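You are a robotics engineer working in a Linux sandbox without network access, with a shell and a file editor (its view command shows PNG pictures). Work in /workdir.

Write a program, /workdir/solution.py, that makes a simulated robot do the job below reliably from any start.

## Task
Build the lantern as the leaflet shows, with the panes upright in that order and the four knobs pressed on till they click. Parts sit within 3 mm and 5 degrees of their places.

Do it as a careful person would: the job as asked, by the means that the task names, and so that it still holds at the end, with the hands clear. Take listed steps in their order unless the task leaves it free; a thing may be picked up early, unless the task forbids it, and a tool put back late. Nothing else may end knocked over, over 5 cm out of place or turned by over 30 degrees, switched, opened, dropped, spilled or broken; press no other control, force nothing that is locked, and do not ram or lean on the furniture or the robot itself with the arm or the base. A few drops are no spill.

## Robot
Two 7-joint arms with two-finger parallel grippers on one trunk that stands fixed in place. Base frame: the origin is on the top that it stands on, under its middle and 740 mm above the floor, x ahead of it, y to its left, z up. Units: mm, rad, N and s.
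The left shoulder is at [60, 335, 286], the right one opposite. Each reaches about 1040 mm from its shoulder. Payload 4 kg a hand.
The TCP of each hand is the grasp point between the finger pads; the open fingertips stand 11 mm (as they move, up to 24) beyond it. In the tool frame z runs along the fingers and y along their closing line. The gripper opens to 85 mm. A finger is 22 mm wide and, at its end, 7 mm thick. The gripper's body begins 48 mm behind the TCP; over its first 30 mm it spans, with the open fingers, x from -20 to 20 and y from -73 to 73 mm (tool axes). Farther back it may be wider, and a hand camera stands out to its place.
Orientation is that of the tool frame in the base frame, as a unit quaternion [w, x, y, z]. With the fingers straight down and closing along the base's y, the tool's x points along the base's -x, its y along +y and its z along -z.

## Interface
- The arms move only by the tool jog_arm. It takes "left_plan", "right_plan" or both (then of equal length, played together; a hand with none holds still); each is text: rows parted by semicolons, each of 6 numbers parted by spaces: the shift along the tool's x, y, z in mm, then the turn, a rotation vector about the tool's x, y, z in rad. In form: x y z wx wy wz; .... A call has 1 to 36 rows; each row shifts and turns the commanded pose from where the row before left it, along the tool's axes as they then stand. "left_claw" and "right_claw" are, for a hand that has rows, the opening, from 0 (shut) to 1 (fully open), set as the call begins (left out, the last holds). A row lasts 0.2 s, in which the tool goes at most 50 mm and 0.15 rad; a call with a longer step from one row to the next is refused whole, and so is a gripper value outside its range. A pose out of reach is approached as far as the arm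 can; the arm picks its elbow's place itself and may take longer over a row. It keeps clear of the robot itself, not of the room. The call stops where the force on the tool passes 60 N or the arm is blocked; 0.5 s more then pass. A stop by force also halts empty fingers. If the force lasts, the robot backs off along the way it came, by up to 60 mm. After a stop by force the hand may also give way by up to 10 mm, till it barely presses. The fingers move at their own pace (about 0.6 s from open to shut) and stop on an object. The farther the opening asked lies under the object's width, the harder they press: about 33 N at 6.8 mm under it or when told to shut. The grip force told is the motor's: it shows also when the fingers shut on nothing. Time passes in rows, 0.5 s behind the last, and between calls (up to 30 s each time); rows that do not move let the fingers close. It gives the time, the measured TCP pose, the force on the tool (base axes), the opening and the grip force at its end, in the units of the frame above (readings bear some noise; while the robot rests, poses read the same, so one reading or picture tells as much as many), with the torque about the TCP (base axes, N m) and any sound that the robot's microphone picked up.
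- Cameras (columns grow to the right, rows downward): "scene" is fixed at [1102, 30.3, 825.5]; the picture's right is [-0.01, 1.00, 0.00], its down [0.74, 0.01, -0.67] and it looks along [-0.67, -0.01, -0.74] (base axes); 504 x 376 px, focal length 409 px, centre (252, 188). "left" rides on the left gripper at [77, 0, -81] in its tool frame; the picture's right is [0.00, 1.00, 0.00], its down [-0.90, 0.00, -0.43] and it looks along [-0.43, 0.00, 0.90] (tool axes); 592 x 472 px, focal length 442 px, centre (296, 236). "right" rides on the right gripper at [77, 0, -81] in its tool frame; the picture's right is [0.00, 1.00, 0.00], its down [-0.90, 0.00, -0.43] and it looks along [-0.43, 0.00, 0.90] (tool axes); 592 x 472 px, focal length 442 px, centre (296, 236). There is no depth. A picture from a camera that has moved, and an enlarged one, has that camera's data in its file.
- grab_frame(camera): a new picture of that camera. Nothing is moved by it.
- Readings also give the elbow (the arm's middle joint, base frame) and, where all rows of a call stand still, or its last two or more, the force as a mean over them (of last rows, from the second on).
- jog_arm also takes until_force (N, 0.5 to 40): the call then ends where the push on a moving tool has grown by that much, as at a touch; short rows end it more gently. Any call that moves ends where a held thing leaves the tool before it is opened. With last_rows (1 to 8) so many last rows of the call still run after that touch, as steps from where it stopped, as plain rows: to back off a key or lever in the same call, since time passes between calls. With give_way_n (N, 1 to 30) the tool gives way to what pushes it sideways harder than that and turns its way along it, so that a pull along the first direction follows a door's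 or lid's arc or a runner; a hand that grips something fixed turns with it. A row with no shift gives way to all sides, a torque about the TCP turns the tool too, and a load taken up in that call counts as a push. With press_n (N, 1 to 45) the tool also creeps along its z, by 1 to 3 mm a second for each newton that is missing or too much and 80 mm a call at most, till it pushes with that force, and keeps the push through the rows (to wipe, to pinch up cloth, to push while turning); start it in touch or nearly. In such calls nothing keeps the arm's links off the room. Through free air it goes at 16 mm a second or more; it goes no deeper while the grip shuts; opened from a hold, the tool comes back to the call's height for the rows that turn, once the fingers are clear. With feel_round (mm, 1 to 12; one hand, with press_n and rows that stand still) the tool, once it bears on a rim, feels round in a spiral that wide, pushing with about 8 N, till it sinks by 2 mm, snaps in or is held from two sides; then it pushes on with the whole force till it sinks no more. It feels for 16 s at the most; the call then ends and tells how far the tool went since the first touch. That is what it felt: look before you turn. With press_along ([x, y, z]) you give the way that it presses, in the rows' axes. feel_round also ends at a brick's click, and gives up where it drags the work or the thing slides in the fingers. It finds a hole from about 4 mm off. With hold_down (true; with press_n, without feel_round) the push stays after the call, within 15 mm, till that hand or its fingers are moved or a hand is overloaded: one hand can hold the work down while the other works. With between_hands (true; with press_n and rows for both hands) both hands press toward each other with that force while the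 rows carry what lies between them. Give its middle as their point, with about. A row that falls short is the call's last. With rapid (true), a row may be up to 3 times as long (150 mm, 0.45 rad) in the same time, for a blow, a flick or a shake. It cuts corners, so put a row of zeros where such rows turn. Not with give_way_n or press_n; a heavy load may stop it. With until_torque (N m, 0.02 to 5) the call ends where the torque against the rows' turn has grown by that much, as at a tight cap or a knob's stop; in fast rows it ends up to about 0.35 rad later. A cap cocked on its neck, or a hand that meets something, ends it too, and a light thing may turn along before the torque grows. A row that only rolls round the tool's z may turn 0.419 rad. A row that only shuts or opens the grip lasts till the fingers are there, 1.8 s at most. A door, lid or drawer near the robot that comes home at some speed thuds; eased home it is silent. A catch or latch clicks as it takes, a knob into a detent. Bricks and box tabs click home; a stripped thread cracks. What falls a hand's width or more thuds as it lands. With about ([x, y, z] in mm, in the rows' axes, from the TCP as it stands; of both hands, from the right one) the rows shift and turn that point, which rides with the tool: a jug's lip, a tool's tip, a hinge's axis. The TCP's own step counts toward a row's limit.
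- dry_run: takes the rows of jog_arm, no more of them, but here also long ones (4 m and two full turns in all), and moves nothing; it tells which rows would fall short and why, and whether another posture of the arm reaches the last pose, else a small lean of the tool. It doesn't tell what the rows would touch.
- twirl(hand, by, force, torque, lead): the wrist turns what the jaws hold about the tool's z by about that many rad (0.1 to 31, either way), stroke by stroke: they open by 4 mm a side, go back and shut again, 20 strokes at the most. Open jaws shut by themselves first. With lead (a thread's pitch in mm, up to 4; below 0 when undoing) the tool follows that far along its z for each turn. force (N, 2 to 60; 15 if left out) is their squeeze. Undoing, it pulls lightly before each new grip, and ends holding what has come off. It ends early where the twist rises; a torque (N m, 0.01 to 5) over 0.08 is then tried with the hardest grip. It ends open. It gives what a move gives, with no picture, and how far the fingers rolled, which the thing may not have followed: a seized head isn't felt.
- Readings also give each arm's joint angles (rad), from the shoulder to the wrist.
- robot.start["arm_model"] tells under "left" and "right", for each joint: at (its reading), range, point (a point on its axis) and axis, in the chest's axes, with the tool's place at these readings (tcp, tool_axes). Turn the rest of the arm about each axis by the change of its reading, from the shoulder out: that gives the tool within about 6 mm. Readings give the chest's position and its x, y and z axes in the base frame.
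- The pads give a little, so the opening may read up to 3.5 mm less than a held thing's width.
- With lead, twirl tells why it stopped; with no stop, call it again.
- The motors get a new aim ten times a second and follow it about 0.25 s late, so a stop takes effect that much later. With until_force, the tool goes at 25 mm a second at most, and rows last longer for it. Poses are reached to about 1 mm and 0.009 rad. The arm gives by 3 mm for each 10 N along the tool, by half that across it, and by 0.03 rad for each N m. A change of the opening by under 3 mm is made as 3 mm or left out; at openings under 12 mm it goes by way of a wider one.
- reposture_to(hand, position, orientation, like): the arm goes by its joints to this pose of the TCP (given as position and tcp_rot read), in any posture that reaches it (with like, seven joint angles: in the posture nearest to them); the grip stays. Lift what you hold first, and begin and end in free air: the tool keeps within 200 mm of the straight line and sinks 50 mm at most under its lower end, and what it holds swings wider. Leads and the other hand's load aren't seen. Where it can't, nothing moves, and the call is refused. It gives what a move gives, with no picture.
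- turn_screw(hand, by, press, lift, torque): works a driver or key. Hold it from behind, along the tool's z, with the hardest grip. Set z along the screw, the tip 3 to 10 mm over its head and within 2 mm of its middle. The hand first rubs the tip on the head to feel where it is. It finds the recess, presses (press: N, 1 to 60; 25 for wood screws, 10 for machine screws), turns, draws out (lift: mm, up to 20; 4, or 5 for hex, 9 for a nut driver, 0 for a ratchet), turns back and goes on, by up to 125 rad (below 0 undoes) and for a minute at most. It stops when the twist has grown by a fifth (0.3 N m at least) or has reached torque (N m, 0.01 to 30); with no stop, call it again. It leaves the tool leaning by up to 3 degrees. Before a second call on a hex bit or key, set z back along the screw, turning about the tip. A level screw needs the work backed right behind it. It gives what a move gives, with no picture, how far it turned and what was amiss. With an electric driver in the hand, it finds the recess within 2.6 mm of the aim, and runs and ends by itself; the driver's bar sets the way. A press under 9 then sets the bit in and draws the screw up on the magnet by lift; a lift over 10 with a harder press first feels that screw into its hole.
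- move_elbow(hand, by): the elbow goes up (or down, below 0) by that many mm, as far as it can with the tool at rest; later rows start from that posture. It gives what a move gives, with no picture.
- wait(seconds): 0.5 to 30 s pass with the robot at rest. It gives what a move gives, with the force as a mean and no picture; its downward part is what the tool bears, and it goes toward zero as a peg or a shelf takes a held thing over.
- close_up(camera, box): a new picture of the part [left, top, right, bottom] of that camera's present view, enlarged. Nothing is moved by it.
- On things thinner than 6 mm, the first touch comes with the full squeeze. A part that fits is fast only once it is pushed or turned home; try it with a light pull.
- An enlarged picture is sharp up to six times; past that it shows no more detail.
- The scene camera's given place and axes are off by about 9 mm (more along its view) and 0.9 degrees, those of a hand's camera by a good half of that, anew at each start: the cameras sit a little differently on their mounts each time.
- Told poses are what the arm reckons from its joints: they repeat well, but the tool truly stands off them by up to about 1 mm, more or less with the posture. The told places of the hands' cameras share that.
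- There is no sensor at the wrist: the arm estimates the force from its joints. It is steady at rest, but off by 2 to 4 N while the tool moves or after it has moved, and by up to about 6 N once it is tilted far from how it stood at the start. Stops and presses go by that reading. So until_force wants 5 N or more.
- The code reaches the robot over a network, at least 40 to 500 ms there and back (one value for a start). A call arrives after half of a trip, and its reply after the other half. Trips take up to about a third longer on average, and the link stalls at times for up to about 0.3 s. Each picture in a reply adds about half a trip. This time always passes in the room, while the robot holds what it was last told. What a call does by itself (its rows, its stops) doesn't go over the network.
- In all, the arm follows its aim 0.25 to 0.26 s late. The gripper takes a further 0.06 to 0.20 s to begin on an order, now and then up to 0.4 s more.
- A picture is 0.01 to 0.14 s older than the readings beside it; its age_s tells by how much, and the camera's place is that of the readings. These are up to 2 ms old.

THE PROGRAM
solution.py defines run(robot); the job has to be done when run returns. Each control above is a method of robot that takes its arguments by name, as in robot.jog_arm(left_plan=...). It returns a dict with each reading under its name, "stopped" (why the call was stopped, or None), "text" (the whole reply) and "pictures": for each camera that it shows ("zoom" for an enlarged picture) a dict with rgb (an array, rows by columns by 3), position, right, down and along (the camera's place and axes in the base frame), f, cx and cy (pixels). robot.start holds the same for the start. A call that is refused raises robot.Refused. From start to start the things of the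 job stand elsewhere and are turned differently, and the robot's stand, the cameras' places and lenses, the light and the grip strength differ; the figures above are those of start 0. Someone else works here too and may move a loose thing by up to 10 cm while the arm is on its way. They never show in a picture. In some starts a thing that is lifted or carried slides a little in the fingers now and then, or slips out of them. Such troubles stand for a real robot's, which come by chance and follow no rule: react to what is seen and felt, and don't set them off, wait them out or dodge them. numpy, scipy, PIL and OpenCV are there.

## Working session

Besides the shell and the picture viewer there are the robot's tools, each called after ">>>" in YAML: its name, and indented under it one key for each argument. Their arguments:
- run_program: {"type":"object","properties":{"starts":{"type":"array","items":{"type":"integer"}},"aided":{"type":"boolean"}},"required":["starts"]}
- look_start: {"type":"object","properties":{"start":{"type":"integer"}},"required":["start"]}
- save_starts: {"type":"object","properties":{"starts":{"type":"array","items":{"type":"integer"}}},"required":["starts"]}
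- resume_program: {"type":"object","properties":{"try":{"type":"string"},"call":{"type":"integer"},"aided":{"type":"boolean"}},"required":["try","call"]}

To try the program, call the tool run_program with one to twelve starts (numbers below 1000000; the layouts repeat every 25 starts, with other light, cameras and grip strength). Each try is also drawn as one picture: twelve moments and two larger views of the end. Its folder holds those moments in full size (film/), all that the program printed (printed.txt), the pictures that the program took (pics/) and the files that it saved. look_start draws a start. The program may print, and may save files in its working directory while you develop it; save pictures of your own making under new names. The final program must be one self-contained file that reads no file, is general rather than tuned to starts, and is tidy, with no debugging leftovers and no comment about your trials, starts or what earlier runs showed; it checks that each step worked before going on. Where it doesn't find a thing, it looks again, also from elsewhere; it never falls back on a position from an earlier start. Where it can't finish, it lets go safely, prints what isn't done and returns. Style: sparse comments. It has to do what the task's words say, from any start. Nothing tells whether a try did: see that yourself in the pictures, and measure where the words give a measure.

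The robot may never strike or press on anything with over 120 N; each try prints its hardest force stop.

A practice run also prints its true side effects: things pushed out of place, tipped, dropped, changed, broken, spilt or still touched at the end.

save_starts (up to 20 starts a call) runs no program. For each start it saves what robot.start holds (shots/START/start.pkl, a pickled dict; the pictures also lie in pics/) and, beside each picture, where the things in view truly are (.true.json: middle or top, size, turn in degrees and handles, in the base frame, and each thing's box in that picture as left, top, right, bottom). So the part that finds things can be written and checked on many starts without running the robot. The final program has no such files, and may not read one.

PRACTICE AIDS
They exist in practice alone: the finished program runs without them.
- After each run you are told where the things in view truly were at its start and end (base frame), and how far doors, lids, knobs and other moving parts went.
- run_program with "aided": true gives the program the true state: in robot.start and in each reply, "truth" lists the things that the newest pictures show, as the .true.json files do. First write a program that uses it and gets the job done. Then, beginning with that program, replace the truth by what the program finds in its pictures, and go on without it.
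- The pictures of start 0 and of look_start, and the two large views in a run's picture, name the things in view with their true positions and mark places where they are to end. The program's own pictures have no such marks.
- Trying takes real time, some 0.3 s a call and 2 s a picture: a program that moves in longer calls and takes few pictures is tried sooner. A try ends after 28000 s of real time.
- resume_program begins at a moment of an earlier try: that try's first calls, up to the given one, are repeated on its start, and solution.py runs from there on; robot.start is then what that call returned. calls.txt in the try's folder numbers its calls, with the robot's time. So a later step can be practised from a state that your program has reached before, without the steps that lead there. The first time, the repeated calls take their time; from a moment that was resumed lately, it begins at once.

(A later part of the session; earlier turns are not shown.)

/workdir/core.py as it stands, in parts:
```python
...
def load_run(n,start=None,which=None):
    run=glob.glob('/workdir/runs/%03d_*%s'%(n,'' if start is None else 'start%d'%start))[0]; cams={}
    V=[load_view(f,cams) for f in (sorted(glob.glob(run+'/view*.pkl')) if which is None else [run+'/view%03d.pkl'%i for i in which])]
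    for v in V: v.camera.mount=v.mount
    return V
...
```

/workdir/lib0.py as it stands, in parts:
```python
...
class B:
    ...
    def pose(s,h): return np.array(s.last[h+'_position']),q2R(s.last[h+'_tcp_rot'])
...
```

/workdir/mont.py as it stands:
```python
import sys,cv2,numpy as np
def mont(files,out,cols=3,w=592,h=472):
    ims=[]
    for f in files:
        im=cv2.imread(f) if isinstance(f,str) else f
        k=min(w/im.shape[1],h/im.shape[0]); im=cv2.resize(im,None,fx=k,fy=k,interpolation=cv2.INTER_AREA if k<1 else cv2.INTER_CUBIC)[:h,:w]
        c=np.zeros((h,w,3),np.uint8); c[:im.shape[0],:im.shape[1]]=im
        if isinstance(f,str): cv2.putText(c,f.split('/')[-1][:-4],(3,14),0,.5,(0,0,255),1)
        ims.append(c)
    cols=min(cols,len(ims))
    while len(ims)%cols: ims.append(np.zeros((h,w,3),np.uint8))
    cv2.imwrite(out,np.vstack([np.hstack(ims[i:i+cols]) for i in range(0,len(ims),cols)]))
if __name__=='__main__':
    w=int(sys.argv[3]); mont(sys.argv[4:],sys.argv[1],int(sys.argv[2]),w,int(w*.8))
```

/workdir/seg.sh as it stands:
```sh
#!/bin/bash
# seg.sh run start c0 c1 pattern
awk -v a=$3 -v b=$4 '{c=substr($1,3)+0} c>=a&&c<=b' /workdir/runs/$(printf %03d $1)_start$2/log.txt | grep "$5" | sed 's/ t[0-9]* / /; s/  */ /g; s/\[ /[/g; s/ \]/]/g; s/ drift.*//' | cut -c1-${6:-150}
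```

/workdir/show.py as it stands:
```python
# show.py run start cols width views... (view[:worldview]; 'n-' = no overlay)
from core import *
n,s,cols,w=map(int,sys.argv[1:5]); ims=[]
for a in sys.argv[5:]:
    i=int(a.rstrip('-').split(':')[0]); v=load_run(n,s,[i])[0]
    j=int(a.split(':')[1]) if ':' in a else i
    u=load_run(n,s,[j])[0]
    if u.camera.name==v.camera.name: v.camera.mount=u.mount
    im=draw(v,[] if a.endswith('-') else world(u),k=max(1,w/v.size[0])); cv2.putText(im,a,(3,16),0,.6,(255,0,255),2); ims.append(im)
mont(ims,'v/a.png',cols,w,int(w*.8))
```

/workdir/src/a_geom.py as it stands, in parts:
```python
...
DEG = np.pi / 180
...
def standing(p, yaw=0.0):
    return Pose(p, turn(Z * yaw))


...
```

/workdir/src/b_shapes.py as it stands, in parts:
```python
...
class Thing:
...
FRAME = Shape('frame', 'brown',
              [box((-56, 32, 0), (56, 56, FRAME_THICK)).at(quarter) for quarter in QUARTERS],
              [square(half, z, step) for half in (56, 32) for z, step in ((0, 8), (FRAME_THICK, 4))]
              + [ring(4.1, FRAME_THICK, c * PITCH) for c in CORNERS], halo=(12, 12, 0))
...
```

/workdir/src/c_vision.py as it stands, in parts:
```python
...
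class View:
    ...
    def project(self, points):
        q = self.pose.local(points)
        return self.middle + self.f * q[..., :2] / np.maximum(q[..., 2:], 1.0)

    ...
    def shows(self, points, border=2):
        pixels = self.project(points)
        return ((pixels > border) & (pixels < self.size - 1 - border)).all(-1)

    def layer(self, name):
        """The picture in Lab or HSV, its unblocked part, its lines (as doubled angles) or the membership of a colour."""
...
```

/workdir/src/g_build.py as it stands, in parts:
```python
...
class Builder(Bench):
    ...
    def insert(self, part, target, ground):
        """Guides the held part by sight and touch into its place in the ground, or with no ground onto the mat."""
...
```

View /workdir/v/a.png

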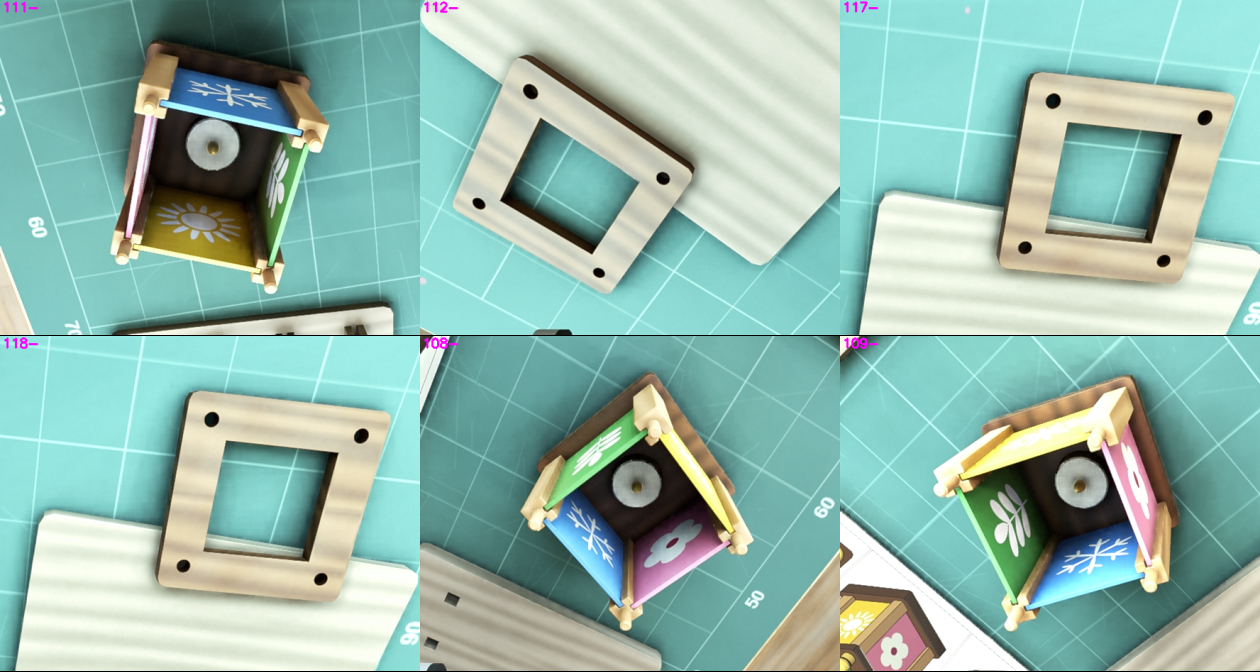

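```bash
cd /workdir && cat tq.py; grep -n "brown" src/*.py; cat > /tmp/a.py <<'E'
import sys; sys.path.insert(0,'/workdir')
from core import *
for i in (112,113,117,118,119,122,124,10,120):
    v=load_run(34,181,[i])[0]
    f=Thing(FRAME,standing(np.array([758.4,343.7,6.]),45*DEG))
    pts=f.pose@FRAME.inside
    px=np.rint(v.project(pts)).astype(int); ok=v.shows(pts)
    hsv=v.layer('hsv')[px[ok,1],px[ok,0]]
    print(i,v.camera.name,np.percentile(hsv,[20,50,80],axis=0).T.round(2).tolist(), v.camera.casts)
E
python3 /tmp/a.py
```

```text
import glob,re,sys,collections,numpy as np
D=collections.defaultdict(list)
for f in sorted(sum((glob.glob('runs/%03d_*/log.txt'%int(n)) for n in sys.argv[1:]),[])):
    last=None; tag=f[5:8]+'/'+f.split('start')[1].split('/')[0]
    for l in open(f):
        w=l.split('] ',1)[-1].strip()
        if w.startswith('likeliest') and 'None' not in w: last=[float(x) for x in w.split()[-2:]]
        if w.startswith('inspect True') and last: D[w.split(' c[')[0][13:].split()[-1]].append((*last,tag)); last=None
        if w.startswith('calibrate') and 'None' not in w[:16]: D['calib'].append((-max(map(float,w.split('[')[1].split(']')[0].split())),len(w.split('[')[1].split(']')[0].split()),tag))
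        if w.startswith('watch'): D['watch'].append((float(w.split('[')[-1].split(',')[0].strip(']')),1,tag))
        if w.startswith('gauge'): D['gauge'].append((float(w.split()[2]),1,tag))
for k,v in D.items(): print(k,len(v),'med %.2f'%np.median([x[0] for x in v]),'low share',*['%.2f@%s'%(x[0],x[2]) for x in sorted(v)[:4]],'| low fill',*['%.2f@%s'%x[1:] for x in sorted(v,key=lambda x:x[1])[:3]])
src/b_shapes.py:67:BASE = Shape('base', 'brown', [box((-56, -56, 0), (56, 56, DECK - 0.6))],
src/b_shapes.py:80:FRAME = Shape('frame', 'brown',
src/c_vision.py:7:    'brown': ((-5, 10, 28, 33), (0.06, 0.14, 1, 2), 0.0),
src/e_bench.py:254:        floors = [t for t in self.things if t.shape.colour in ('board', 'brown') and t.shape.colour != shape.colour]
src/e_bench.py:278:        shape = assembly('lantern', 'brown', copies(self.built, base.pose.inv()))
112 left [[54.75, 59.81, 73.77], [0.07, 0.09, 0.11], [0.78, 0.83, 0.87]] [array([1.09, 1.  , 1.  ])]
113 left [[42.18, 54.56, 65.25], [0.07, 0.13, 0.31], [0.52, 0.93, 0.97]] [array([1.11, 1.  , 1.  ])]
117 left [[39.74, 44.1, 46.54], [0.16, 0.2, 0.23], [0.76, 0.82, 0.89]] [array([1.09, 1.  , 1.  ])]
118 left [[40.86, 44.69, 46.71], [0.16, 0.19, 0.22], [0.78, 0.84, 0.9]] [array([1.09, 1.  , 1.  ])]
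119 left [[48.35, 54.87, 61.61], [0.09, 0.12, 0.17], [0.75, 0.84, 0.88]] [array([1.1, 1. , 1. ])]
122 left [[67.57, 77.8, 91.16], [0.07, 0.09, 0.1], [0.73, 0.78, 0.82]] [array([1.12, 1.  , 1.  ])]
124 left [[55.8, 61.37, 70.85], [0.08, 0.1, 0.13], [0.78, 0.84, 0.89]] [array([1.12, 1.  , 1.  ])]
10 right [[37.39, 43.09, 49.46], [0.08, 0.11, 0.32], [0.25, 0.78, 0.84]] [array([1.11, 1.  , 1.  ])]
120 scene [[28.54, 29.93, 32.01], [0.3, 0.35, 0.39], [0.62, 0.7, 0.78]] [array([1.04, 1.  , 1.01])]
```

```bash
cd /workdir && cat src/b_shapes.py
```

```text
# ---------------------------------------------------------------- the kit

class Shape:
    """What a thing is made of: solids, sharp edges, turned surfaces, and points that have or lack its colour."""

    def __init__(self, name, colour, solids, edges, lathes=(), halo=(7, 7, 7), cues=None):
        self.name, self.colour, self.solids, self.lathes = name, colour, solids, lathes
        self.edges = np.vstack(edges)
        self.hull = np.vstack([self.edges] + [ring(r, z)[::3] for profile in lathes for r, z in profile])[:, :3]
        cube = np.array(list(itertools.product((-1, 1), repeat=3)))
        self.corners = np.vstack([s.pose @ (cube * s.half) for s in solids])
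        low, high = self.corners.min(0), self.corners.max(0)
        self.centre, self.radius = (low + high) / 2, norm(high - low) / 2
        if cues is None:
            cloud = rng.uniform(low - halo, high + halo, (20000, 3))
            gap = np.min([s.distance(cloud) for s in solids], axis=0) / max(halo)
            cues = {(colour, 1): cloud[gap < 0][:150], (colour, -1): cloud[(gap > 0.5) & (gap < 1)][:150]}
        self.cues, self.inside = cues, cues[colour, 1]

    def outline(self, eye):
        return np.vstack([self.edges] + [contour(profile, eye) for profile in self.lathes])


class Thing:
    def __init__(self, shape, pose):
        self.shape, self.pose = shape, pose

    centre = property(lambda self: self.pose @ self.shape.centre)
    corners = property(lambda self: self.pose @ self.shape.corners)
    solids = property(lambda self: [s.at(self.pose) for s in self.shape.solids])
    lean = property(lambda self: between(self.pose.z, Z))


def solids_of(things):
    return [s for thing in things for s in thing.solids]


def copies(things, change=Pose()):
    return [Thing(t.shape, change @ t.pose) for t in things]


def displace(things, change):
    for thing in things:
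        thing.pose = change @ thing.pose


def assembly(name, colour, things):
    keys = sorted({key for t in things for key in t.shape.cues})
    cues = {key: rng.permutation(np.vstack([t.pose @ t.shape.cues[key] for t in things if key in t.shape.cues]))
            for key in keys}
    edges = [moved(t.shape.edges[::4 if k else 1], t.pose) for k, t in enumerate(things)]
    return Shape(name, colour, solids_of(things), edges, cues=cues)


def pane(name, colour):
    rim = CORNERS * (37.5, 1.5)
    return Shape(name, colour, [box((-37.5, -1.5, 0), (37.5, 1.5, 99))],
                 [loop(rim, z, 4) for z in (0, 99)] + [line((*c, 0), (*c, 99), 4) for c in rim]
                 + [line((x, -1.2, z), (x, 1.2, z), 0.4) for x in (-37.5, 37.5) for z in (0, 99)], halo=(12, 0, 12))


PITCH, DECK, TENON, BODY, PIN, FRAME_THICK, RECESS = 42.0, 20.0, 12.0, 100.0, 118.0, 10.0, 4.0
QUARTERS = spins(4)

BASE = Shape('base', 'brown', [box((-56, -56, 0), (56, 56, DECK - 0.6))],
             [square(55.7, DECK, 6), square(56, 0, 12), ring(19.4, DECK - 0.5)]
             + [square(5.4, DECK - 0.6, 1.5, c * PITCH) for c in CORNERS], halo=(14, 14, 0))

SECTION = np.array([(-8, -8), (8, -8), (8, -2.15), (4, -2.15), (4, 2.15), (8, 2.15), (8, 8),
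                    (2.15, 8), (2.15, 4), (-2.15, 4), (-2.15, 8), (-8, 8)]).clip(-7.92, 7.92)
POST = Shape('post', 'tan',
             [box((-7.92, -7.92, 0), (x, y, BODY)) for x, y in ((7.92, -2.15), (4, 4), (-2.15, 7.92))]
             + [box((2.15, 2.15, 0), (7.92, 7.92, BODY)), box((-5, -5, -TENON), (5, 5, 0)), rod(3.5, BODY, PIN - 1.2)],
             [loop(SECTION, 0, 1.5), loop(SECTION, BODY, 1), square(5, -TENON, 1), ring(2.3, PIN)]
             + [line((*c, 0), (*c, BODY), 5) for c in SECTION if abs(c).max() > 7],
             [[(3.5, BODY), (3.5, PIN - 1.2), (2.3, PIN)]])

FRAME = Shape('frame', 'brown',
              [box((-56, 32, 0), (56, 56, FRAME_THICK)).at(quarter) for quarter in QUARTERS],
              [square(half, z, step) for half in (56, 32) for z, step in ((0, 8), (FRAME_THICK, 4))]
              + [ring(4.1, FRAME_THICK, c * PITCH) for c in CORNERS], halo=(12, 12, 0))

TEALIGHT = Shape('tealight', 'white', [rod(18.3, 0.2, 15.8), rod(3, 16, 30)], [ring(18.3, 0.2), ring(18.3, 15.8)],
                 [[(18.5, 0), (18.5, 16)], [(1.8, 17), (4.4, 22), (3.2, 29), (0.1, 35)]])

KNOB_HEIGHT = 22.0
KNOB = Shape('knob', 'gold', [rod(8.2, 0, 8.9), rod(9.2, 11.3, 15), rod(7.7, 10, 18.9), rod(4, 18, 21.4)],
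             [ring(8.25, 0.1), ring(4.6, 0), ring(8.2, 9.1)],
             [[(8.5, 0.5), (8.5, 8.7)], [(7.9, 9.4), (9.2, 11.3), (9.7, 14.1), (7.9, 18.9), (4.1, 21.5), (0.1, 22)]], halo=(5, 5, 5))

# In the leaflet's order, anticlockwise from above.
PANES = [pane('blossom pane', 'pink'), pane('sun pane', 'yellow'), pane('leaf pane', 'green'), pane('snowflake pane', 'blue')]

# Spots (x, z) of a motif that are white, while those half a turn round are coloured. The other motifs have no top.
MARKS = {PANES[0]: [(0, 70), (0, 73), (22, 55), (14, 32)], PANES[2]: [(2, 75), (2, 79), (2, 82), (15, 69)]}
UPENDED = Pose(2 * PANES[0].centre) @ tilted(180)

HOLES = [Pose((x, 75, 16)) for x in (-78, -26, 26, 78)]
POST_BOARD = Shape('post board', 'board', [box((-110, -120, 0), (110, 120, 16))],
                   [loop(CORNERS * (110, 120), z, 5) for z in (0, 16)] + [moved(square(5.5, 0, 1.5), hole) for hole in HOLES],
                   halo=(20, 20, 0))
POST_RACK = assembly('post rack', 'tan', [Thing(POST_BOARD, Pose())] + [Thing(POST, hole) for hole in HOLES])

SLOTS = [Pose((-75, y, 9)) for y in (-87, -29, 29, 87)]
PANE_BOARD = Shape('pane board', 'board', [box((-120, -120, 0), (120, 120, 9))]
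                   + [box((-30, 2 * s, 0), (30, 8 * s, 16)).at(slot) for slot in SLOTS for s in (-1, 1)],
                   [square(120, z, 5) for z in (0, 9)]
                   + [moved(loop(CORNERS * (30, 3) + (0, y), 16, 4), slot) for slot in SLOTS for y in (-5, 5)], halo=(20, 20, 0))
PANE_RACK = assembly('pane rack', 'stained', [Thing(PANE_BOARD, Pose())] + [Thing(pane('pane', 'stained'), s) for s in SLOTS])

LEAFLET = Shape('leaflet', 'paper', [box((-210, 0, -3), (210, 297, 0))],
                [loop(CORNERS * (210, 148.5) + (0, 148.5), 0, 10)], halo=(30, 30, 0))
LEAFLET_REST = Pose((0, 0, 2), turn(X * 62 * DEG))
LEAFLET.solids += [part.at(LEAFLET_REST.inv())  # its stand
                   for part in (box((-235, 0, 0), (235, 230, 22)), box((-190, 70, 0), (190, 210, 110)))]
LEAFLET.cues['paper', 0.6] = rng.uniform((-210, 0, 0), (210, 297, 0), (150, 3))
LEAFLET.cues['paper', -0.7] = rng.uniform((15, 30, 0), (190, 100, 0), (150, 3))  # its two dark figures

STEPS = [TEALIGHT] + [POST] * 4 + PANES + [FRAME] + [KNOB] * 4

# Where the parts belong, in the base's frame.
POST_SEATS = [q @ Pose((-PITCH, -PITCH, DECK)) for q in QUARTERS]
PANE_SEATS = [q @ Pose((0, -PITCH, DECK)) for q in QUARTERS]
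KNOB_SEATS = [seat.shifted(Z * (BODY + FRAME_THICK)) for seat in POST_SEATS]
FRAME_SEAT = Pose(Z * (DECK + BODY))
TEALIGHT_SEAT = Pose(Z * (DECK - RECESS))
```

```bash
cd /workdir; cat > /tmp/b.py <<'E'
import glob,re,sys,collections,numpy as np
D=collections.defaultdict(list)
for f in sorted(sum((glob.glob('runs/%03d_*/log.txt'%int(n)) for n in sys.argv[1:]),[])):
    last=None; tag=f[5:8]+'/'+f.split('start')[1].split('/')[0]
    for l in open(f):
        w=l.split('] ',1)[-1].strip()
        if w.startswith('likeliest') and 'None' not in w: last=[float(x) for x in w.split()[-2:]]
        if w.startswith('inspect False') and last: D[w.split(' c[')[0][13:].split()[-1]].append((*last,tag+l.split()[0])); last=None
        if w.startswith('inspect True'): last=None
for k,v in D.items():
    print(k,len(v),*['%.2f/%.2f@%s'%x for x in sorted([x for x in v if '034/181' not in x[2]],reverse=True)[:8]])
E
python3 /tmp/b.py 22 23 24 25 29 34; python3 tq.py 29 34
```

```text
rack 8 0.42/0.14@023/22[c43 0.35/0.04@022/110[c43 0.34/0.00@025/156[c39 0.30/0.13@022/111[c43 0.30/0.04@022/110[c49 0.26/0.07@023/22[c49 0.23/0.49@025/153[c47 0.22/0.24@025/153[c54
knob 7 0.88/0.85@025/158[c387 0.80/0.83@024/142[c415 0.52/0.12@029/1003[c609 0.33/0.00@022/111[c493 0.30/0.01@034/180[c531 0.21/0.00@029/1003[c559 0.09/0.00@029/168[c450
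pane 3 0.41/0.69@023/119[c386 0.37/0.64@023/119[c362 0.33/0.70@023/119[c377
lantern 3 0.40/0.19@023/119[c515 0.33/0.17@023/119[c503 0.30/0.14@023/119[c497
tealight 23 0.41/0.95@023/123[c422 0.37/0.90@023/123[c346 0.37/0.57@023/123[c230 0.37/0.09@025/153[c219 0.36/0.44@023/123[c254 0.35/0.23@023/123[c67 0.34/0.74@023/123[c108 0.34/0.51@025/153[c276
post 3 0.74/0.62@024/151[c184 0.37/0.29@024/147[c149 0.19/0.36@024/147[c119
frame 29
calib 74 med -0.26 low share -0.60@034/182 -0.60@034/183 -0.59@029/1013 -0.59@029/1013 | low fill 6.00@029/1003 6.00@029/1003 6.00@029/1003
rack 46 med 0.66 low share 0.55@034/178 0.60@034/182 0.60@034/171 0.60@034/171 | low fill 0.50@029/167 0.54@034/179 0.56@029/1003
tealight 26 med 0.67 low share 0.53@029/172 0.56@029/172 0.61@029/172 0.62@034/182 | low fill 0.77@029/172 0.79@029/170 0.82@029/169
watch 1264 med 0.72 low share 0.27@034/179 0.43@034/175 0.43@034/177 0.46@029/166 | low fill 1.00@029/1003 1.00@029/1003 1.00@029/1003
gauge 780 med 0.81 low share 0.56@029/1003 0.61@029/56 0.62@029/1013 0.62@029/166 | low fill 1.00@029/1003 1.00@029/1003 1.00@029/1003
post 92 med 0.74 low share 0.58@029/172 0.66@034/171 0.66@029/1003 0.66@034/173 | low fill 0.79@029/169 0.80@029/1003 0.80@029/1003
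pane 92 med 0.90 low share 0.78@034/178 0.78@029/1003 0.80@029/1013 0.81@029/170 | low fill 0.64@034/178 0.72@029/1013 0.72@029/167
frame 25 med 0.89 low share 0.76@034/177 0.79@034/171 0.80@029/166 0.81@029/1003 | low fill 0.48@034/178 0.50@034/176 0.58@029/56
knob 103 med 0.80 low share 0.59@029/172 0.65@034/177 0.66@034/177 0.67@034/177 | low fill 0.55@029/170 0.70@034/177 0.72@029/170
lantern 1 med 0.49 low share 0.49@034/177 | low fill 0.35@034/177
```

```bash
cd /workdir && cat src/g_build.py
```

```text
# ---------------------------------------------------------------- building

PATIENCE = 3600.0  # s
SLENDER = [POST] + PANES
SLACK = 2.0  # how far over its rest a part may be let go
SLIDE = 38.0  # a pane that is held by its edges slides the rest of the way down its grooves
# The leans (degrees) at which a round part may be set down for a new grasp, each with the cost of the work then left.
LEANS = {TEALIGHT: {0: 5, 15: 6, 30: 8, 45: 11, 135: 24}, KNOB: {0: 5, 15: 9, 85: 24, 150: 34}}


def sink(shape):
    """How far the part goes down into or onto what holds it."""
    return {TEALIGHT: RECESS, POST: TENON, FRAME: PIN - BODY, KNOB: PIN - BODY - FRAME_THICK}.get(shape, BODY)


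def likeliest_hole(misses, sight):
    """Where a hole lies from where it was seen along the line of sight, given where a part has met its rim."""
    if not misses:
        return np.zeros(3)
    guesses = rng.normal(0, 0.55, (800, 3)) + np.outer(rng.normal(0, 1.4, 800), sight)
    weights = np.exp(-(guesses[:, 2] - np.clip(np.median(misses, axis=0)[2], -2, 2)) ** 2 / 2)
    for miss in misses:
        weights *= 1 - 0.85 * np.exp(-(norm(flat(guesses - miss), axis=1) / 0.7) ** 4)
    return flat(guesses[((norm(flat(guesses[:, None] - guesses), axis=2) < 0.6) @ weights).argmax()])


class Builder(Bench):
    def __init__(self, robot):
        super().__init__(robot)
        self.mishaps = (Trouble, robot.Refused, ValueError)  # the last from a fit with too little to go on
        self.grasp = None
        self.taken, self.failures = [], []  # poses of the tool with the present part
        self.spots, self.staging, self.spurned = [], [], []
        self.last_seen, self.searches = [], 0

    def mounted(self, shape, seat):
        """The part of the lantern that sits in this seat, or None."""
        return next((t for t in self.built if t.shape is shape and norm(t.pose.p - (self.built[0].pose @ seat).p) < 15), None)

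    def seats(self, shape):
        """The poses in which a part of this shape would be where it belongs."""
        base = self.built[0].pose
        pins = [post and post.pose @ (Z * BODY) for post in (self.mounted(POST, seat) for seat in POST_SEATS)]
        if shape is TEALIGHT:
            seats = [base @ TEALIGHT_SEAT]
        elif shape is POST:
            seats = [base @ seat for seat in POST_SEATS if not self.mounted(POST, seat)]
        elif shape is FRAME:
            seats = [Pose(np.mean(pins, axis=0), base.R)]
        elif shape is KNOB:
            seats = [Pose(pin + Z * FRAME_THICK, base.R) for pin, seat in zip(pins, KNOB_SEATS) if not self.mounted(KNOB, seat)]
        else:
            first = [k for k, seat in enumerate(PANE_SEATS) if self.mounted(PANES[0], seat)]
            sides = [(k + PANES.index(shape)) % 4 for k in first or range(4)]
            seats = [standing((pins[k] + pins[k - 3]) / 2 - Z * BODY, bearing(pins[k - 3] - pins[k])) for k in sides]
        return [seat @ same for seat in seats for same in symmetries(shape)]

    def seat_of(self, part):
        """The seat that the part is in, or None; a knob need not be pressed home yet."""
        for seat in self.seats(part.shape):
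            miss = part.centre - seat @ part.shape.centre
            twist = part.lean if part.shape in (TEALIGHT, KNOB) else twist_between(seat, part.pose)
            high, askew = (5.5, 10) if part.shape is KNOB else (2, 4.5)
            if norm(flat(miss)) < 2.2 and -2.5 < miss[2] < high and twist < askew * DEG:
                return seat
        return None

    def free_spots(self, part):
        """Places on the mat with room round them, the roomiest first."""
        grid = np.array([(x, y, 0.0) for x in range(200, 900, 20) for y in range(-500, 600, 20)])
        patch = np.vstack([ring(radius, 0)[::4, :3] for radius in (10, 30, 55)])
        grid = grid[coverage(grid[:, None] + patch, 'mat', [self.picture]) > 0.9]
        space = np.min([s.distance(grid + Z * height) for s in self.others(part) + self.trunk() for height in (10, 150)]
                       + [inset(grid, table_outline([self.picture])) - 15], axis=0)
        away = norm(grid - self.built[0].centre, axis=1)
        spots = []
        for k in np.argsort(0.15 * away - np.minimum(space, 90)):
            if space[k] > 45 and all(norm(grid[k] - spot) > 70 for spot in spots):
                spots.append(grid[k])
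        for_left_arm = [spot for spot in spots[3:] if spot[1] > 250 and part.shape in PANES]
        return spots[:3] + for_left_arm[:1]

    def stands(self, part):
        """The poses in which a post or a pane would stand in a free place of its board."""
        places, turns = (HOLES, QUARTERS) if part.shape is POST else (SLOTS * (part.shape in PANES), spins(2))
        poses = [self.boards[part.shape is POST].pose @ place @ spin for place in places for spin in turns]
        return [pose for pose in poses if self.vacant(pose.p + Z * 20 + np.outer(range(-4, 5), pose.y), part).all()]

    def stopovers(self, part, exact=True):
        """The poses in which the part may be laid on a free spot for a new grasp, each with the cost of the work then left."""
        shape, others = part.shape, self.others(part)
        leans = LEANS.get(shape, {0: 5})
        present = np.interp(part.lean / DEG, list(leans), list(leans.values()))
        if shape in SLENDER:
            sides = [tilted(90) @ q for q in (QUARTERS if shape is POST else QUARTERS[1::2])]
            rests = [(40, max(sides, key=lambda side: side.R[2] @ part.pose.R[2]))]
        elif exact:
            rests = [(cost, tilted(angle)) for lean, cost in leans.items() for angle in {lean, -lean}]
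        else:
            rests = [(present, Pose())]
        options = []
        for (cost, rest), (rank, spot), yaw in itertools.product(rests, enumerate(self.spots), spins(12)):
            R = yaw.R @ rest.R
            pose = Pose(spot - flat(R @ shape.centre) + Z * (SLACK + 2 * (shape in PANES) - (shape.hull @ R[2]).min()), R)
            if gaps(pose @ shape.corners + Z * 10, others).min() > 8:
                no_gain = 8 * len(self.taken) * (cost > present - 3)
                options.append((cost + no_gain + rank + 3 * pose.z @ unit(spot - self.arms[0].chain.foot), pose))
        return options

    def goals(self, part, grasp):
        """The part's seats and stands, with their costs."""
        lift = SLACK if part.shape is KNOB else SLIDE * by_edges(grasp)
        return ([(0, seat.shifted(Z * lift)) for seat in self.seats(part.shape) if grasp.exact]
                + [(8 if part.shape is POST else 12, pose) for pose in self.stands(part) if apart(pose, part.pose) > 20])

    def places(self, part, grasp):
        return priced(self.goals(part, grasp) + self.stopovers(part, grasp.exact) + self.staging * grasp.exact)

    def choose(self, shape):
        """A loose part of this shape, freshly seen; one that has gone astray comes first."""
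        def awkwardness(thing):
            away = norm(flat(thing.centre) - self.arms[0].chain.foot)
            in_the_way = norm(flat(thing.centre - self.built[0].centre)) < 100
            return thing.lean * (-1 if shape is POST else 1) - away / 500 + self.spurned.count(thing) - 2 * in_the_way

        spares = [t for t in self.things if t.shape is shape and t not in self.built]
        part = None if self.last_seen else min(spares, key=awkwardness, default=None)
        if self.spurned.count(part) % 4 == 3:  # perhaps it only looks like one
            self.spurned.append(part)
            part = None
        if part:
            self.turn_to(part.centre)
            if not self.inspect(part):
                self.forget(part)
        if part not in self.things:
            part = self.search(shape)
        views = [view.without(part.solids) for view in self.views]
        for other in spares:
            if other is not part and other in self.things and norm(other.centre - part.centre) < 40 and filled(other, views) < 0.25:
                self.things.remove(other)
        if norm(flat(part.centre - self.built[0].centre)) < 100:
            fit(self.built, self.views, level(1, 0.5, 0.5), 3, self.others(*self.built))
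        return part

    def search(self, shape):
        self.searches += 1
        if self.searches > 3:
            raise Trouble(f'no {shape.name} was found')
        part = self.find(shape, near=self.last_seen)
        self.last_seen, self.searches = [], 0
        return part

    def forget(self, part):
        self.things.remove(part)
        self.last_seen = [part.centre] + [tool.p for tool in self.taken[-1:] if norm(flat(tool.p - part.centre)) > 120]

    def planner(self, part):
        fixed = self.others(part) + self.trunk()
        solids = {arm: fixed + idle.solids(self.berths[idle]) for arm, idle in zip(self.arms, self.arms[::-1])}
        return Planner(part, solids, self.failures)

    def plan(self, part):
        """How to take the part. One that has tumbled may first be laid where it can best be stood up."""
        arms = [(0 if arm is self.arm else 2 if arm.calibrated else 5, arm) for arm in self.arms]
        planner, self.spots, self.staging = self.planner(part), self.free_spots(part), []
        stopovers = self.stopovers(part)
        upright = [(cost, pose) for cost, pose in stopovers if pose.z[2] > 0.9]
        lying = [pose for _, pose in stopovers if abs(pose.z[2]) < 0.1]
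        if lying and part.lean > 20 * DEG:
            onward = planner.plan(arms, lambda grasp: priced(self.goals(part, grasp) + upright), stack(lying))
            self.staging = [(onward.cost + 6, onward.pose @ same) for same in symmetries(part.shape) if onward]
        return planner.plan(arms, lambda grasp: self.places(part, grasp))

    def drag(self, part):
        """Draws the part into the open, with the shut fingertips on its top."""
        table = table_outline([self.picture])
        for arm, tool, way in self.planner(part).drags(self.arms, lambda points: inset(points, table).min() > 0):
            self.failures.append(tool)
            self.use(arm)
            self.go(tool.shifted(Z * 30), 0)
            arm.glide(arm.aiming(tool.shifted(-Z * 8)), 2, 0, until_force=6)
            arm.push_down(6, arm.way(arm.aim.shifted(way), 3))
            arm.glide(arm.aim.shifted(Z * 30), 8)
            return

    def take(self, part):
        name, seen, plan = part.shape.name, part.pose, self.plan(part)
        if plan is None:
            self.spurned.append(part)
            self.drag(part)
            raise Trouble(f'the {name} lies where no hand can take it')
        _, arm, grasp, pose, opening = plan
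        goal = pose @ grasp.hand
        self.failures.append(goal)
        self.use(arm)
        self.go(goal.shifted(-STANDOFF * goal.z), opening)
        if fit([part], [arm.look(part.corners)], level(1.2, 0.5), 3.5, self.others(part)) < 0.4:
            self.failures.pop()
            self.spurned.append(part)
            raise Trouble(f'the {name} is no longer where it was seen')
        goal = part.pose @ seen.inv() @ goal
        arm.glide(arm.aiming(goal.shifted(-(STANDOFF - 12) * goal.z)), 6)
        if not arm.allows([arm.aiming(goal)]) or (arm.glide(arm.aiming(goal), 4, until_force=8) and apart(arm.tool, goal) > 3):
            raise Trouble(f'the fingers did not get round the {name}')
        if by_edges(grasp):
            growth = (fingertip(grasp.width) - fingertip(opening)) * goal.z  # the fingers lengthen as they shut
            arm.glide(arm.aiming(goal.shifted(growth - Z * 4)), 0.8, until_force=6)
            arm.glide(arm.aim.shifted(-0.7 * growth), 2)
        arm.close_on(grasp.width, gently=part.shape is TEALIGHT)
        if not arm.squeezing or not (-3.5 < arm.width - grasp.width < 2 if grasp.exact else arm.width > 15):
            arm.set_width(opening)
            raise Trouble(f'the fingers did not close well on the {name}')
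        slide = (goal.p - arm.tool.p) @ goal.R * (1, 0, 1)
        arm.hold(part, grasp.hand.inv().shifted(slide))
        self.grasp = grasp._replace(hand=arm.grip.inv()) if by_edges(grasp) else grasp
        self.taken.append(goal)
        if not arm.retreat(Z, -goal.z):
            arm.release(opening)
            raise Trouble(f'the {name} is stuck')
        self.failures.pop()

    def watch(self, part, ground):
        """Views of the part and of what it goes into, from the hand and from the front."""
        arm, others = self.arm, self.others(*ground)
        points = np.vstack([part.centre, *(t.corners for t in ground or [part])])
        near = arm.look(points)
        if not ground:
            return [near]
        fit(ground, [near], level(2, 1, 0.1), 6, others)
        if fit(ground, [near], level(0.5, 0.3, 0.3), 1.5, others) < 0.4:
            self.back_off()
            if ground is self.built:
                self.relocate()
            raise Trouble(f'the {ground[0].shape.name} was not where it had been seen')
        far = self.overview(np.vstack([points, part.corners]), 6)
        if not align(far, ground, 0, 0.1, others):
            return [near]
        fit(ground, [near, far], level(0.3, 0.5, 0.1), 1.5, others)
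        return [near, far]

    def gauge(self, views):
        """Measures how the held part sits in the fingers."""
        arm = self.arm
        part, axes, pivot = arm.load, arm.tool.R.T, arm.tool @ (Z * 12)
        firm = freedom(axes * [[0.7], [0.4], [0.7]], axes * 0.6 * DEG)
        results = []
        for doubt in (0, 1, 2.5):
            trial = copies([part])
            if doubt:
                fit(trial, views, firm * np.c_[[4 * doubt, 1, 5 * doubt, 1, 6 * doubt, 1]], 8 * doubt, self.others(part), pivot)
            fit(trial, views, firm, 2.5, self.others(part), pivot)
            results.append((fit(trial, views, firm / 2, 1.2, self.others(part), pivot) - 0.015 * doubt, trial[0].pose))
        share, pose = max(results, key=lambda result: result[0])
        if share < 0.35:
            raise Trouble(f'the {part.shape.name} is not seen in the fingers') if arm.squeezing else arm.loss()
        off, sight = arm.tool @ self.grasp.hand.inv().p - pose.p, unit(pose.p - views[0].pose.p)
        if part.shape is KNOB and norm(np.cross(off, sight)) < 1.5:  # too small for its distance to be seen well
            pose = pose.shifted(sight * np.clip(0.65 * off @ sight, -2, 2))
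        arm.hold(part, arm.tool.inv() @ pose)
        hand = arm.grip.inv()
        if apart(hand, self.grasp.hand) > 9:
            self.grasp = self.grasp._replace(hand=hand)
        return share

    def put(self, part):
        """Brings the held part to its seat if the grasp allows, else to a stopover. Tells whether it sits in its seat."""
        arm, shape, grasp = self.arm, part.shape, self.grasp
        _, target, opening = self.planner(part).cheapest(arm, grasp, *self.places(part, grasp))
        if target is None:
            self.set_down()
            raise Trouble(f'there is no place for the {shape.name}')
        mounting, racking = (any(norm(flat(target.p - pose.p)) < 1 for pose in poses)
                             for poses in (self.seats(shape), self.stands(part)))
        ground = self.built if mounting else [self.boards[shape is POST]] if racking else []
        top = max([t.corners[:, 2].max() for t in ground], default=0)
        goal = target @ grasp.hand
        self.failures.append(goal)
        self.go(goal.shifted(Z * (top + 28 - (target @ shape.hull)[:, 2].min())))
        if not arm.allows([goal, goal.shifted(-STANDOFF * goal.z)]):
            raise Trouble(f'the {arm.name} arm does not reach the place for the {shape.name}')
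        self.insert(part, target, ground)
        arm.release(opening)
        arm.glide(arm.aim.shifted(-STANDOFF * arm.aim.z), 10, 2)
        if not mounting:
            return False
        part.pose = part.pose.shifted(-Z * SLIDE * by_edges(grasp))
        views = self.watch(part, ground)
        fit([part], views, loose(0.8, 0.7), 3, self.others(part))
        return fit([part], views, loose(0.4, 0.5), 1.5, self.others(part)) > 0.4 and self.sits(part, views)

    def sits(self, part, views):
        """Whether the part is in a seat, a post also with its grooves seen to face inward."""
        def marks(views):
            return [grooved(Thing(POST, part.pose @ quarter), views, self.others(part)) for quarter in QUARTERS]

        if part.shape is POST and self.seat_of(part):
            if np.diff(sorted(marks(views)))[-1] < 0.1:
                views = views + self.views_of(part, 3)
            part.pose = part.pose @ QUARTERS[np.argmax(marks(views) + np.array([0.05, 0, 0, 0]))]
        return self.seat_of(part) is not None

    def insert(self, part, target, ground):
        """Guides the held part by sight and touch into its place in the ground, or with no ground onto the mat."""
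        grasp, misses = self.grasp, []
        if ground is self.built:
            depth = sink(part.shape) - SLIDE * by_edges(grasp)
        else:
            depth = ground[0].corners[:, 2].max() - (target @ part.shape.hull)[:, 2].min() if ground else 0
        for _ in range(14):
            anchor = ground[0].pose if ground else Pose()
            views = self.watch(part, ground)
            if grasp.exact:
                self.gauge(views)
            if self.grasp is not grasp:
                raise Trouble(f'the {part.shape.name} has shifted in the fingers')
            if ground:
                target = ground[0].pose @ anchor.inv() @ target
            if ground is self.built:
                if part.shape in PANES + [FRAME]:
                    self.follow_posts(views)
                target = min(self.seats(part.shape), key=lambda seat: apart(seat, target)).shifted(Z * SLIDE * by_edges(grasp))
            hole = target.shifted(likeliest_hole(misses, unit(part.pose.p - views[0].pose.p)))
            if self.line_up(part, hole, depth, 3 if misses else 1.5) or not ground:
                short = self.lower(part, hole, depth)
                if short is None:
                    return
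                misses.append(hole.p - target.p + Z * (short - depth))
        raise Trouble(f'the {part.shape.name} does not go in')

    def follow_posts(self, views):
        """Until the frame is on, the posts have a little play."""
        for post in (t for t in self.built if t.shape is POST):
            trial = copies([post])
            twists = freedom([X * 0.3, Y * 0.3], np.diag([0.2, 0.2, 1]) * DEG)
            if fit(trial, views, twists, 1.5, self.others(post), post.pose.p) > 0.5:
                post.pose = trial[0].pose

    def line_up(self, part, target, depth, tolerance):
        """Brings the part just over its place. Tells whether it was nearly there already."""
        arm = self.arm
        over = target.shifted(Z * (depth + 5))
        twist = swing(part.pose.z, target.z) if part.shape in (TEALIGHT, KNOB) else target.R @ part.pose.R.T
        askew = norm(rotvec(twist)) > (0.5 if part.shape in PANES else 1.0) * DEG
        if not askew and norm(flat(over.p - part.pose.p)) < tolerance and abs(over.p - part.pose.p)[2] < 3:
            return True
        goal = arm.aiming(Pose(over.p, twist @ part.pose.R if askew else part.pose.R) @ arm.grip.inv())
        above = goal.shifted(Z * max(arm.aim.p[2] - goal.p[2], 3))
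        if arm.jog(arm.way(above, 4) + arm.way(goal, 4, above) + [goal] * 2, until_force=8):
            arm.glide(arm.aim.shifted(Z * 10), 4, 2)
        return False

    def lower(self, part, target, depth):
        """Lowers the part till it bears. If that is short of its place, lifts it again and gives how far short."""
        arm = self.arm
        goal = arm.aiming(arm.tool.shifted(target.p - part.pose.p))
        heights = np.r_[depth + 7, np.arange(depth + 7, depth - 5, -1.3), np.arange(depth - 5, 7, -9), np.arange(min(7, depth - 5), -4, -1)]
        arm.jog([goal.shifted(Z * height) for height in heights if height > -3.5], until_force=13 if depth and part.shape is POST else 7)
        if part.shape is POST and 4 < part.pose.p[2] - target.p[2] < depth - 0.5:  # caught on the hole's chamfer
            arm.push_down(12, feel_round=2)
        short = part.pose.p[2] - target.p[2]
        if short < (6.5 if not depth else 5 if part.shape is KNOB else min(depth - 1.8, 4)):
            return None
        arm.glide(arm.aim.shifted(Z * (depth + 6 - min(short, depth))), 4, 2)
        return short

    def press(self, knob):
        """Presses a knob down its pin with the shut fingertips, till it clicks."""
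        self.turn_to(knob.centre)
        arm = self.arm

        def touching(R, gap):
            return Pose(knob.pose @ (Z * KNOB_HEIGHT) - R @ Z * fingertip(0) + Z * gap, R)

        reach, angle = arm.chain.polar(knob.pose)[:2]
        turns = [arm.chain.from_polar([reach, angle, 0, 0, -lean * DEG, 0]).R for lean in (0, 10, 20, 30)]
        R = next((R for R in turns if self.can_stand(touching(R, 30))), turns[-1])
        self.go(touching(R, 30), 0)
        self.watch(knob, self.built)
        if not arm.glide(arm.aiming(touching(R, -12)), 2.5, until_force=7):
            raise Trouble('a knob was not felt on its pin')
        for force in (25, 35, 45):
            arm.push_down(force)
            if self.all_clicked():
                break
        arm.glide(arm.aim.shifted(Z * 50), 10, 2)
        knob.pose = standing(flat(knob.pose.p) + Z * (self.built[0].pose @ KNOB_SEATS[0]).p[2])
        trial = copies([knob])
        share = fit(trial, self.watch(knob, self.built), loose(1, 1), 3, self.others(knob))
        if not self.all_clicked() and (share < 0.5 or trial[0].centre[2] > knob.centre[2] + 1):
            raise Trouble('a knob does not click')

    def all_clicked(self):
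        return sum(arm.clicks for arm in self.arms) >= sum(t.shape is KNOB for t in self.built)

    def set_down(self):
        """Lays what the hand holds on a free spot of the mat, however it is held."""
        arm = self.arm
        tools = (Pose(spot + Z * 170, self.vantage(spot, 0, spin, lean).R)
                 for lean in (0, -25) for spin in (0, 90, -90) for spot in self.spots)
        if not any(self.can_stand(tool) and self.travel(tool) for tool in tools):
            raise Trouble(f'there is no room to lay the {arm.load.shape.name} down')
        arm.glide(arm.aim.shifted(Z * (20 - arm.aim.p[2])), 5, 0, until_force=7)
        arm.release(arm.width + 15)

    def back_off(self):
        arm = self.arm
        if arm.dropped:
            self.forget(arm.dropped)
            arm.dropped = None
        for _ in range(5):
            ways = (Z, -arm.tool.z) if arm.load else (-arm.tool.z, Z)
            if clearance(arm.bulk(), arm.tool, self.others(arm.load)) > 15 or not arm.retreat(*ways):
                break

    def persist(self, step, tries):
        for _ in range(tries):
            try:
                self.back_off()
                return step()
            except self.mishaps as mishap:
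                why = str(mishap)
        raise Trouble(why)

    def mount(self, shape):
        def attempt():
            if self.arm.reply['t'] > PATIENCE:
                raise Trouble('the time is up')
            part = self.arm.load
            if part is None:
                self.straighten(1.4)
                part = self.choose(shape)
                if self.sits(part, self.views):
                    return part
                self.take(part)
            if not self.put(part):
                raise Trouble(f'the {shape.name} does not sit in its place')
            return part

        self.taken, self.failures = [], []
        part = self.persist(attempt, 16)
        if shape in (TEALIGHT, POST):
            part.pose = self.seat_of(part)
        self.built.append(part)

    def build(self):
        for shape in STEPS[len(self.built) - 1:]:
            self.mount(shape)
            for knob in [t for t in self.built[::-1] if t.shape is KNOB]:
                if not self.all_clicked():
                    self.persist(lambda: self.press(knob), 3)

    def leave(self):
        if self.arm.load:
            self.set_down()
            self.back_off()
        self.go(self.berths[self.arm])


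def run(robot):
    builder = Builder(robot)
    try:
        builder.unfold()
        builder.persist(builder.survey, 4)
        builder.build()
        print('The lantern is built.')
    except builder.mishaps as mishap:
        left = [shape.name for shape in STEPS[max(len(builder.built) - 1, 0):]]
        print(f'Not done: {mishap}. Still to be mounted: {", ".join(left) or "nothing"}.')
    try:
        builder.persist(builder.leave, 3)
    except Trouble as trouble:
        print(f'The arm was not parked: {trouble}.')
```

```bash
cd /workdir && ./seg.sh 34 177 345 395 '.' 170 | grep -v "jog\|dry\|travel" | head -60; ./seg.sh 34 179 0 600 'watch' 100 | sort -t'[' -k3 | head -3
```

```text
[c351 v105] took frame c[853.9 -296.8 42.5] yaw-15.4 lean6.4/-40 width 24.0 43.6
[c356 v107] watch 2 base c[484.8 -158.9 9.6] yaw27.1 lean0.0/0 [0.61, 0.71]
[c356 v107] gauge 2 0.84 [-0.2 0.27 -0.55] [0.04 0.16 0.13]
[c356 v107] off [0.86 0.45 45.85] [-0.07 -0.14 -0.57]
[c359 v109] watch 2 base c[484.8 -159. 9.6] yaw27.2 lean0.0/0 [0.43, 0.73]
[c359 v109] gauge 2 0.77 [-0.88 0.24 -0.7] [0.01 0.35 0.06]
[c359 v109] off [-0.36 0.05 22.96] [-0.13 -0.33 -0.63]
[c360 v109] lower True [0.59 0.2 0.22] [-0.15 -0.32 -0.61]
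[c364 v111] sightings ['lantern c[495.9 -166.7 68.4] yaw29.3 lean0.0/0', 'lantern c[475.9 -175.5 68.4] yaw54.7 lean0.0/0']
[c370 v113] likeliest 3 lantern c[485.4 -158.4 68.1] yaw26.7 lean0.0/0 0.49 0.35
[c370 v113] likeliest 5 lantern c[485.4 -158.4 68.1] yaw26.7 lean0.0/0 0.49 0.35
[c370 v113] inspect True lantern c[485.4 -158.4 68.1] yaw26.7 lean0.0/0
[c370 v113] TROUBLE the base was not where it had been seen
[c376 v115] likeliest 3 frame c[486.1 -157.9 124.6] yaw116.6 lean0.2/-50 0.76 0.95
[c376 v115] likeliest 2 frame c[486.1 -157.9 124.6] yaw116.6 lean0.2/-50 0.76 0.95
[c376 v115] inspect True frame c[486.1 -157.9 124.6] yaw116.6 lean0.2/-50
[c376 v115] STATE 11
[c385 v118] likeliest 2 knob c[171.1 -50.5 10.4] yaw-117.2 lean137.5/165 0.43 0.75
[c385 v118] likeliest 28 knob c[173.6 -52. 11.1] yaw0.0 lean1.7/4 0.83 0.88
[c385 v118] likeliest 28 knob c[173.6 -52. 11.1] yaw0.0 lean1.6/-5 0.83 0.88
[c385 v118] inspect True knob c[173.6 -52. 11.1] yaw0.0 lean0.0/175
[c385 v118] plan knob right tilt 0 True [-0. 0. 28.] 33.4 [300.31 1.18 28.4 0. 0. 0.04] cost 0 [] cpu 81
[c394 v119] took knob c[173.5 -52.2 41.5] yaw-109.7 lean0.3/-171 width 19.2 43.0
[c432 v136] watch 2 base c[459.4 -155.3 9.8] yaw84.3 lean0.0/0 [0.73, 0.68]
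[c429 v134] watch 2 base c[459.5 -155.1 9.7] yaw84.2 lean0.0/0 [0.74, 0.67]
[c387 v120] watch 2 base c[459.6 -154.6 9.9] yaw83.6 lean0.0/0 [0.56, 0.67]
```

```bash
cd /workdir && grep -h "watch" runs/034_start179/log.txt | grep "\[0\.[234]" ; grep -H "watch" runs/0{22,23,24,25,29,34}_*/log.txt | grep "\[0\.[234]" | sed 's/runs.//; s/.log.txt//; s/c\[.*lean//' | cut -c1-100; grep -c "was not where" runs/0{22,23,24,25,29,34}_*/log.txt | grep -v ":0"; grep -n "watch" dev_run.py dev_log.py
```

```text
[c353 t552 v108]   watch 2 base c[ 460.  -154.7    9.6] yaw84.1 lean0.0/0 [0.27, 0.73]
[c356 t554 v110]   watch 2 base c[ 460.5 -154.3    9.5] yaw84.4 lean0.0/0 [0.49, 0.71]
022_start100:[c456 t751 v141]   watch 2 base 0.0/0 [0.48, 0.7]
022_start100:[c459 t754 v143]   watch 2 base 0.0/0 [0.43, 0.53]
022_start100:[c465 t758 v147]   watch 2 base 0.0/0 [0.48, 0.5]
022_start100:[c468 t760 v149]   watch 2 base 0.0/0 [0.49, 0.46]
022_start100:[c471 t762 v151]   watch 2 base 0.0/0 [0.44, 0.44]
022_start102:[c348 t687 v109]   watch 2 base 0.0/0 [0.49, 0.67]
022_start106:[c443 t696 v136]   watch 2 base 0.0/0 [0.49, 0.7]
022_start109:[c408 t712 v121]   watch 2 base 0.0/0 [0.46, 0.76]
022_start109:[c413 t722 v123]   watch 2 base 0.0/0 [0.47, 0.76]
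022_start112:[c347 t663 v109]   watch 2 base 0.0/0 [0.49, 0.75]
022_start116:[c362 t581 v108]   watch 2 base 0.0/0 [0.49, 0.74]
023_start117:[c380 t625 v119]   watch 2 base 0.0/0 [0.41, 0.51]
023_start117:[c383 t628 v121]   watch 2 base 0.0/0 [0.49, 0.71]
023_start117:[c388 t638 v123]   watch 2 base 0.0/0 [0.46, 0.61]
023_start120:[c372 t702 v113]   watch 2 base 0.0/0 [0.47, 0.75]
023_start120:[c377 t713 v115]   watch 2 base 0.0/0 [0.47, 0.76]
023_start22:[c374 t627 v115]   watch 2 base 0.0/0 [0.42, 0.72]
023_start9:[c456 t806 v135]   watch 2 base 0.0/0 [0.47, 0.74]
024_start141:[c357 t626 v106]   watch 2 base 0.0/0 [0.46, 0.74]
024_start143:[c370 t623 v116]   watch 2 base 0.0/0 [0.47, 0.67]
024_start144:[c426 t861 v135]   watch 2 base 0.0/0 [0.44, 0.73]
024_start145:[c372 t618 v117]   watch 2 base 0.0/0 [0.49, 0.74]
024_start149:[c377 t593 v120]   watch 2 base 0.0/0 [0.48, 0.73]
024_start150:[c403 t732 v120]   watch 2 base 0.0/0 [0.42, 0.68]
024_start150:[c406 t736 v122]   watch 2 base 0.0/0 [0.49, 0.59]
024_start151:[c474 t758 v140]   watch 2 base 0.0/0 [0.48, 0.63]
024_start151:[c482 t771 v144]   watch 2 base 0.0/0 [0.49, 0.74]
025_start156:[c397 t662 v123]   watch 2 base 0.0/0 [0.47, 0.68]
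025_start159:[c426 t754 v123]   watch 2 base 0.0/0 [0.47, 0.74]
025_start159:[c431 t764 v125]   watch 2 base 0.0/0 [0.44, 0.77]
025_start161:[c377 t690 v116]   watch 2 base 0.0/0 [0.49, 0.73]
029_start1013:[c494 t803 v152]   watch 2 base 0.0/0 [0.48, 0.69]
029_start166:[c393 t599 v119]   watch 2 base 0.0/0 [0.46, 0.75]
029_start166:[c398 t609 v121]   watch 2 base 0.0/0 [0.46, 0.73]
029_start168:[c381 t724 v113]   watch 2 base 0.0/0 [0.47, 0.73]
029_start168:[c384 t729 v115]   watch 2 base 0.0/0 [0.48, 0.75]
029_start169:[c405 t684 v123]   watch 2 base 0.0/0 [0.47, 0.78]
029_start172:[c420 t704 v124]   watch 2 base 0.0/0 [0.49, 0.73]
029_start56:[c448 t938 v142]   watch 2 base 0.0/0 [0.48, 0.73]
034_start174:[c362 t543 v111]   watch 2 base 0.0/0 [0.47, 0.79]
034_start175:[c458 t696 v139]   watch 2 base 0.0/0 [0.49, 0.7]
034_start175:[c461 t700 v141]   watch 2 base 0.0/0 [0.43, 0.65]
034_start176:[c350 t685 v106]   watch 2 base 0.0/0 [0.48, 0.74]
034_start177:[c359 t557 v109]   watch 2 base 0.0/0 [0.43, 0.73]
034_start179:[c353 t552 v108]   watch 2 base 0.0/0 [0.27, 0.73]
034_start179:[c356 t554 v110]   watch 2 base 0.0/0 [0.49, 0.71]
runs/023_start119/log.txt:1
runs/024_start151/log.txt:1
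runs/025_start161/log.txt:1
runs/025_start163/log.txt:1
runs/034_start177/log.txt:1
dev_run.py:11:hook(Builder, 'watch', lambda r, b, p, g: g and note('  watch', len(r), desc(g[0]), [round(fit(copies(g), [v], level(.01, .01, .01), 1, b.others(*g)), 2) for v in r]))
```

```bash
cd /workdir && python3 show.py 34 177 3 440 108 109 110
```

```text
(no output)
```

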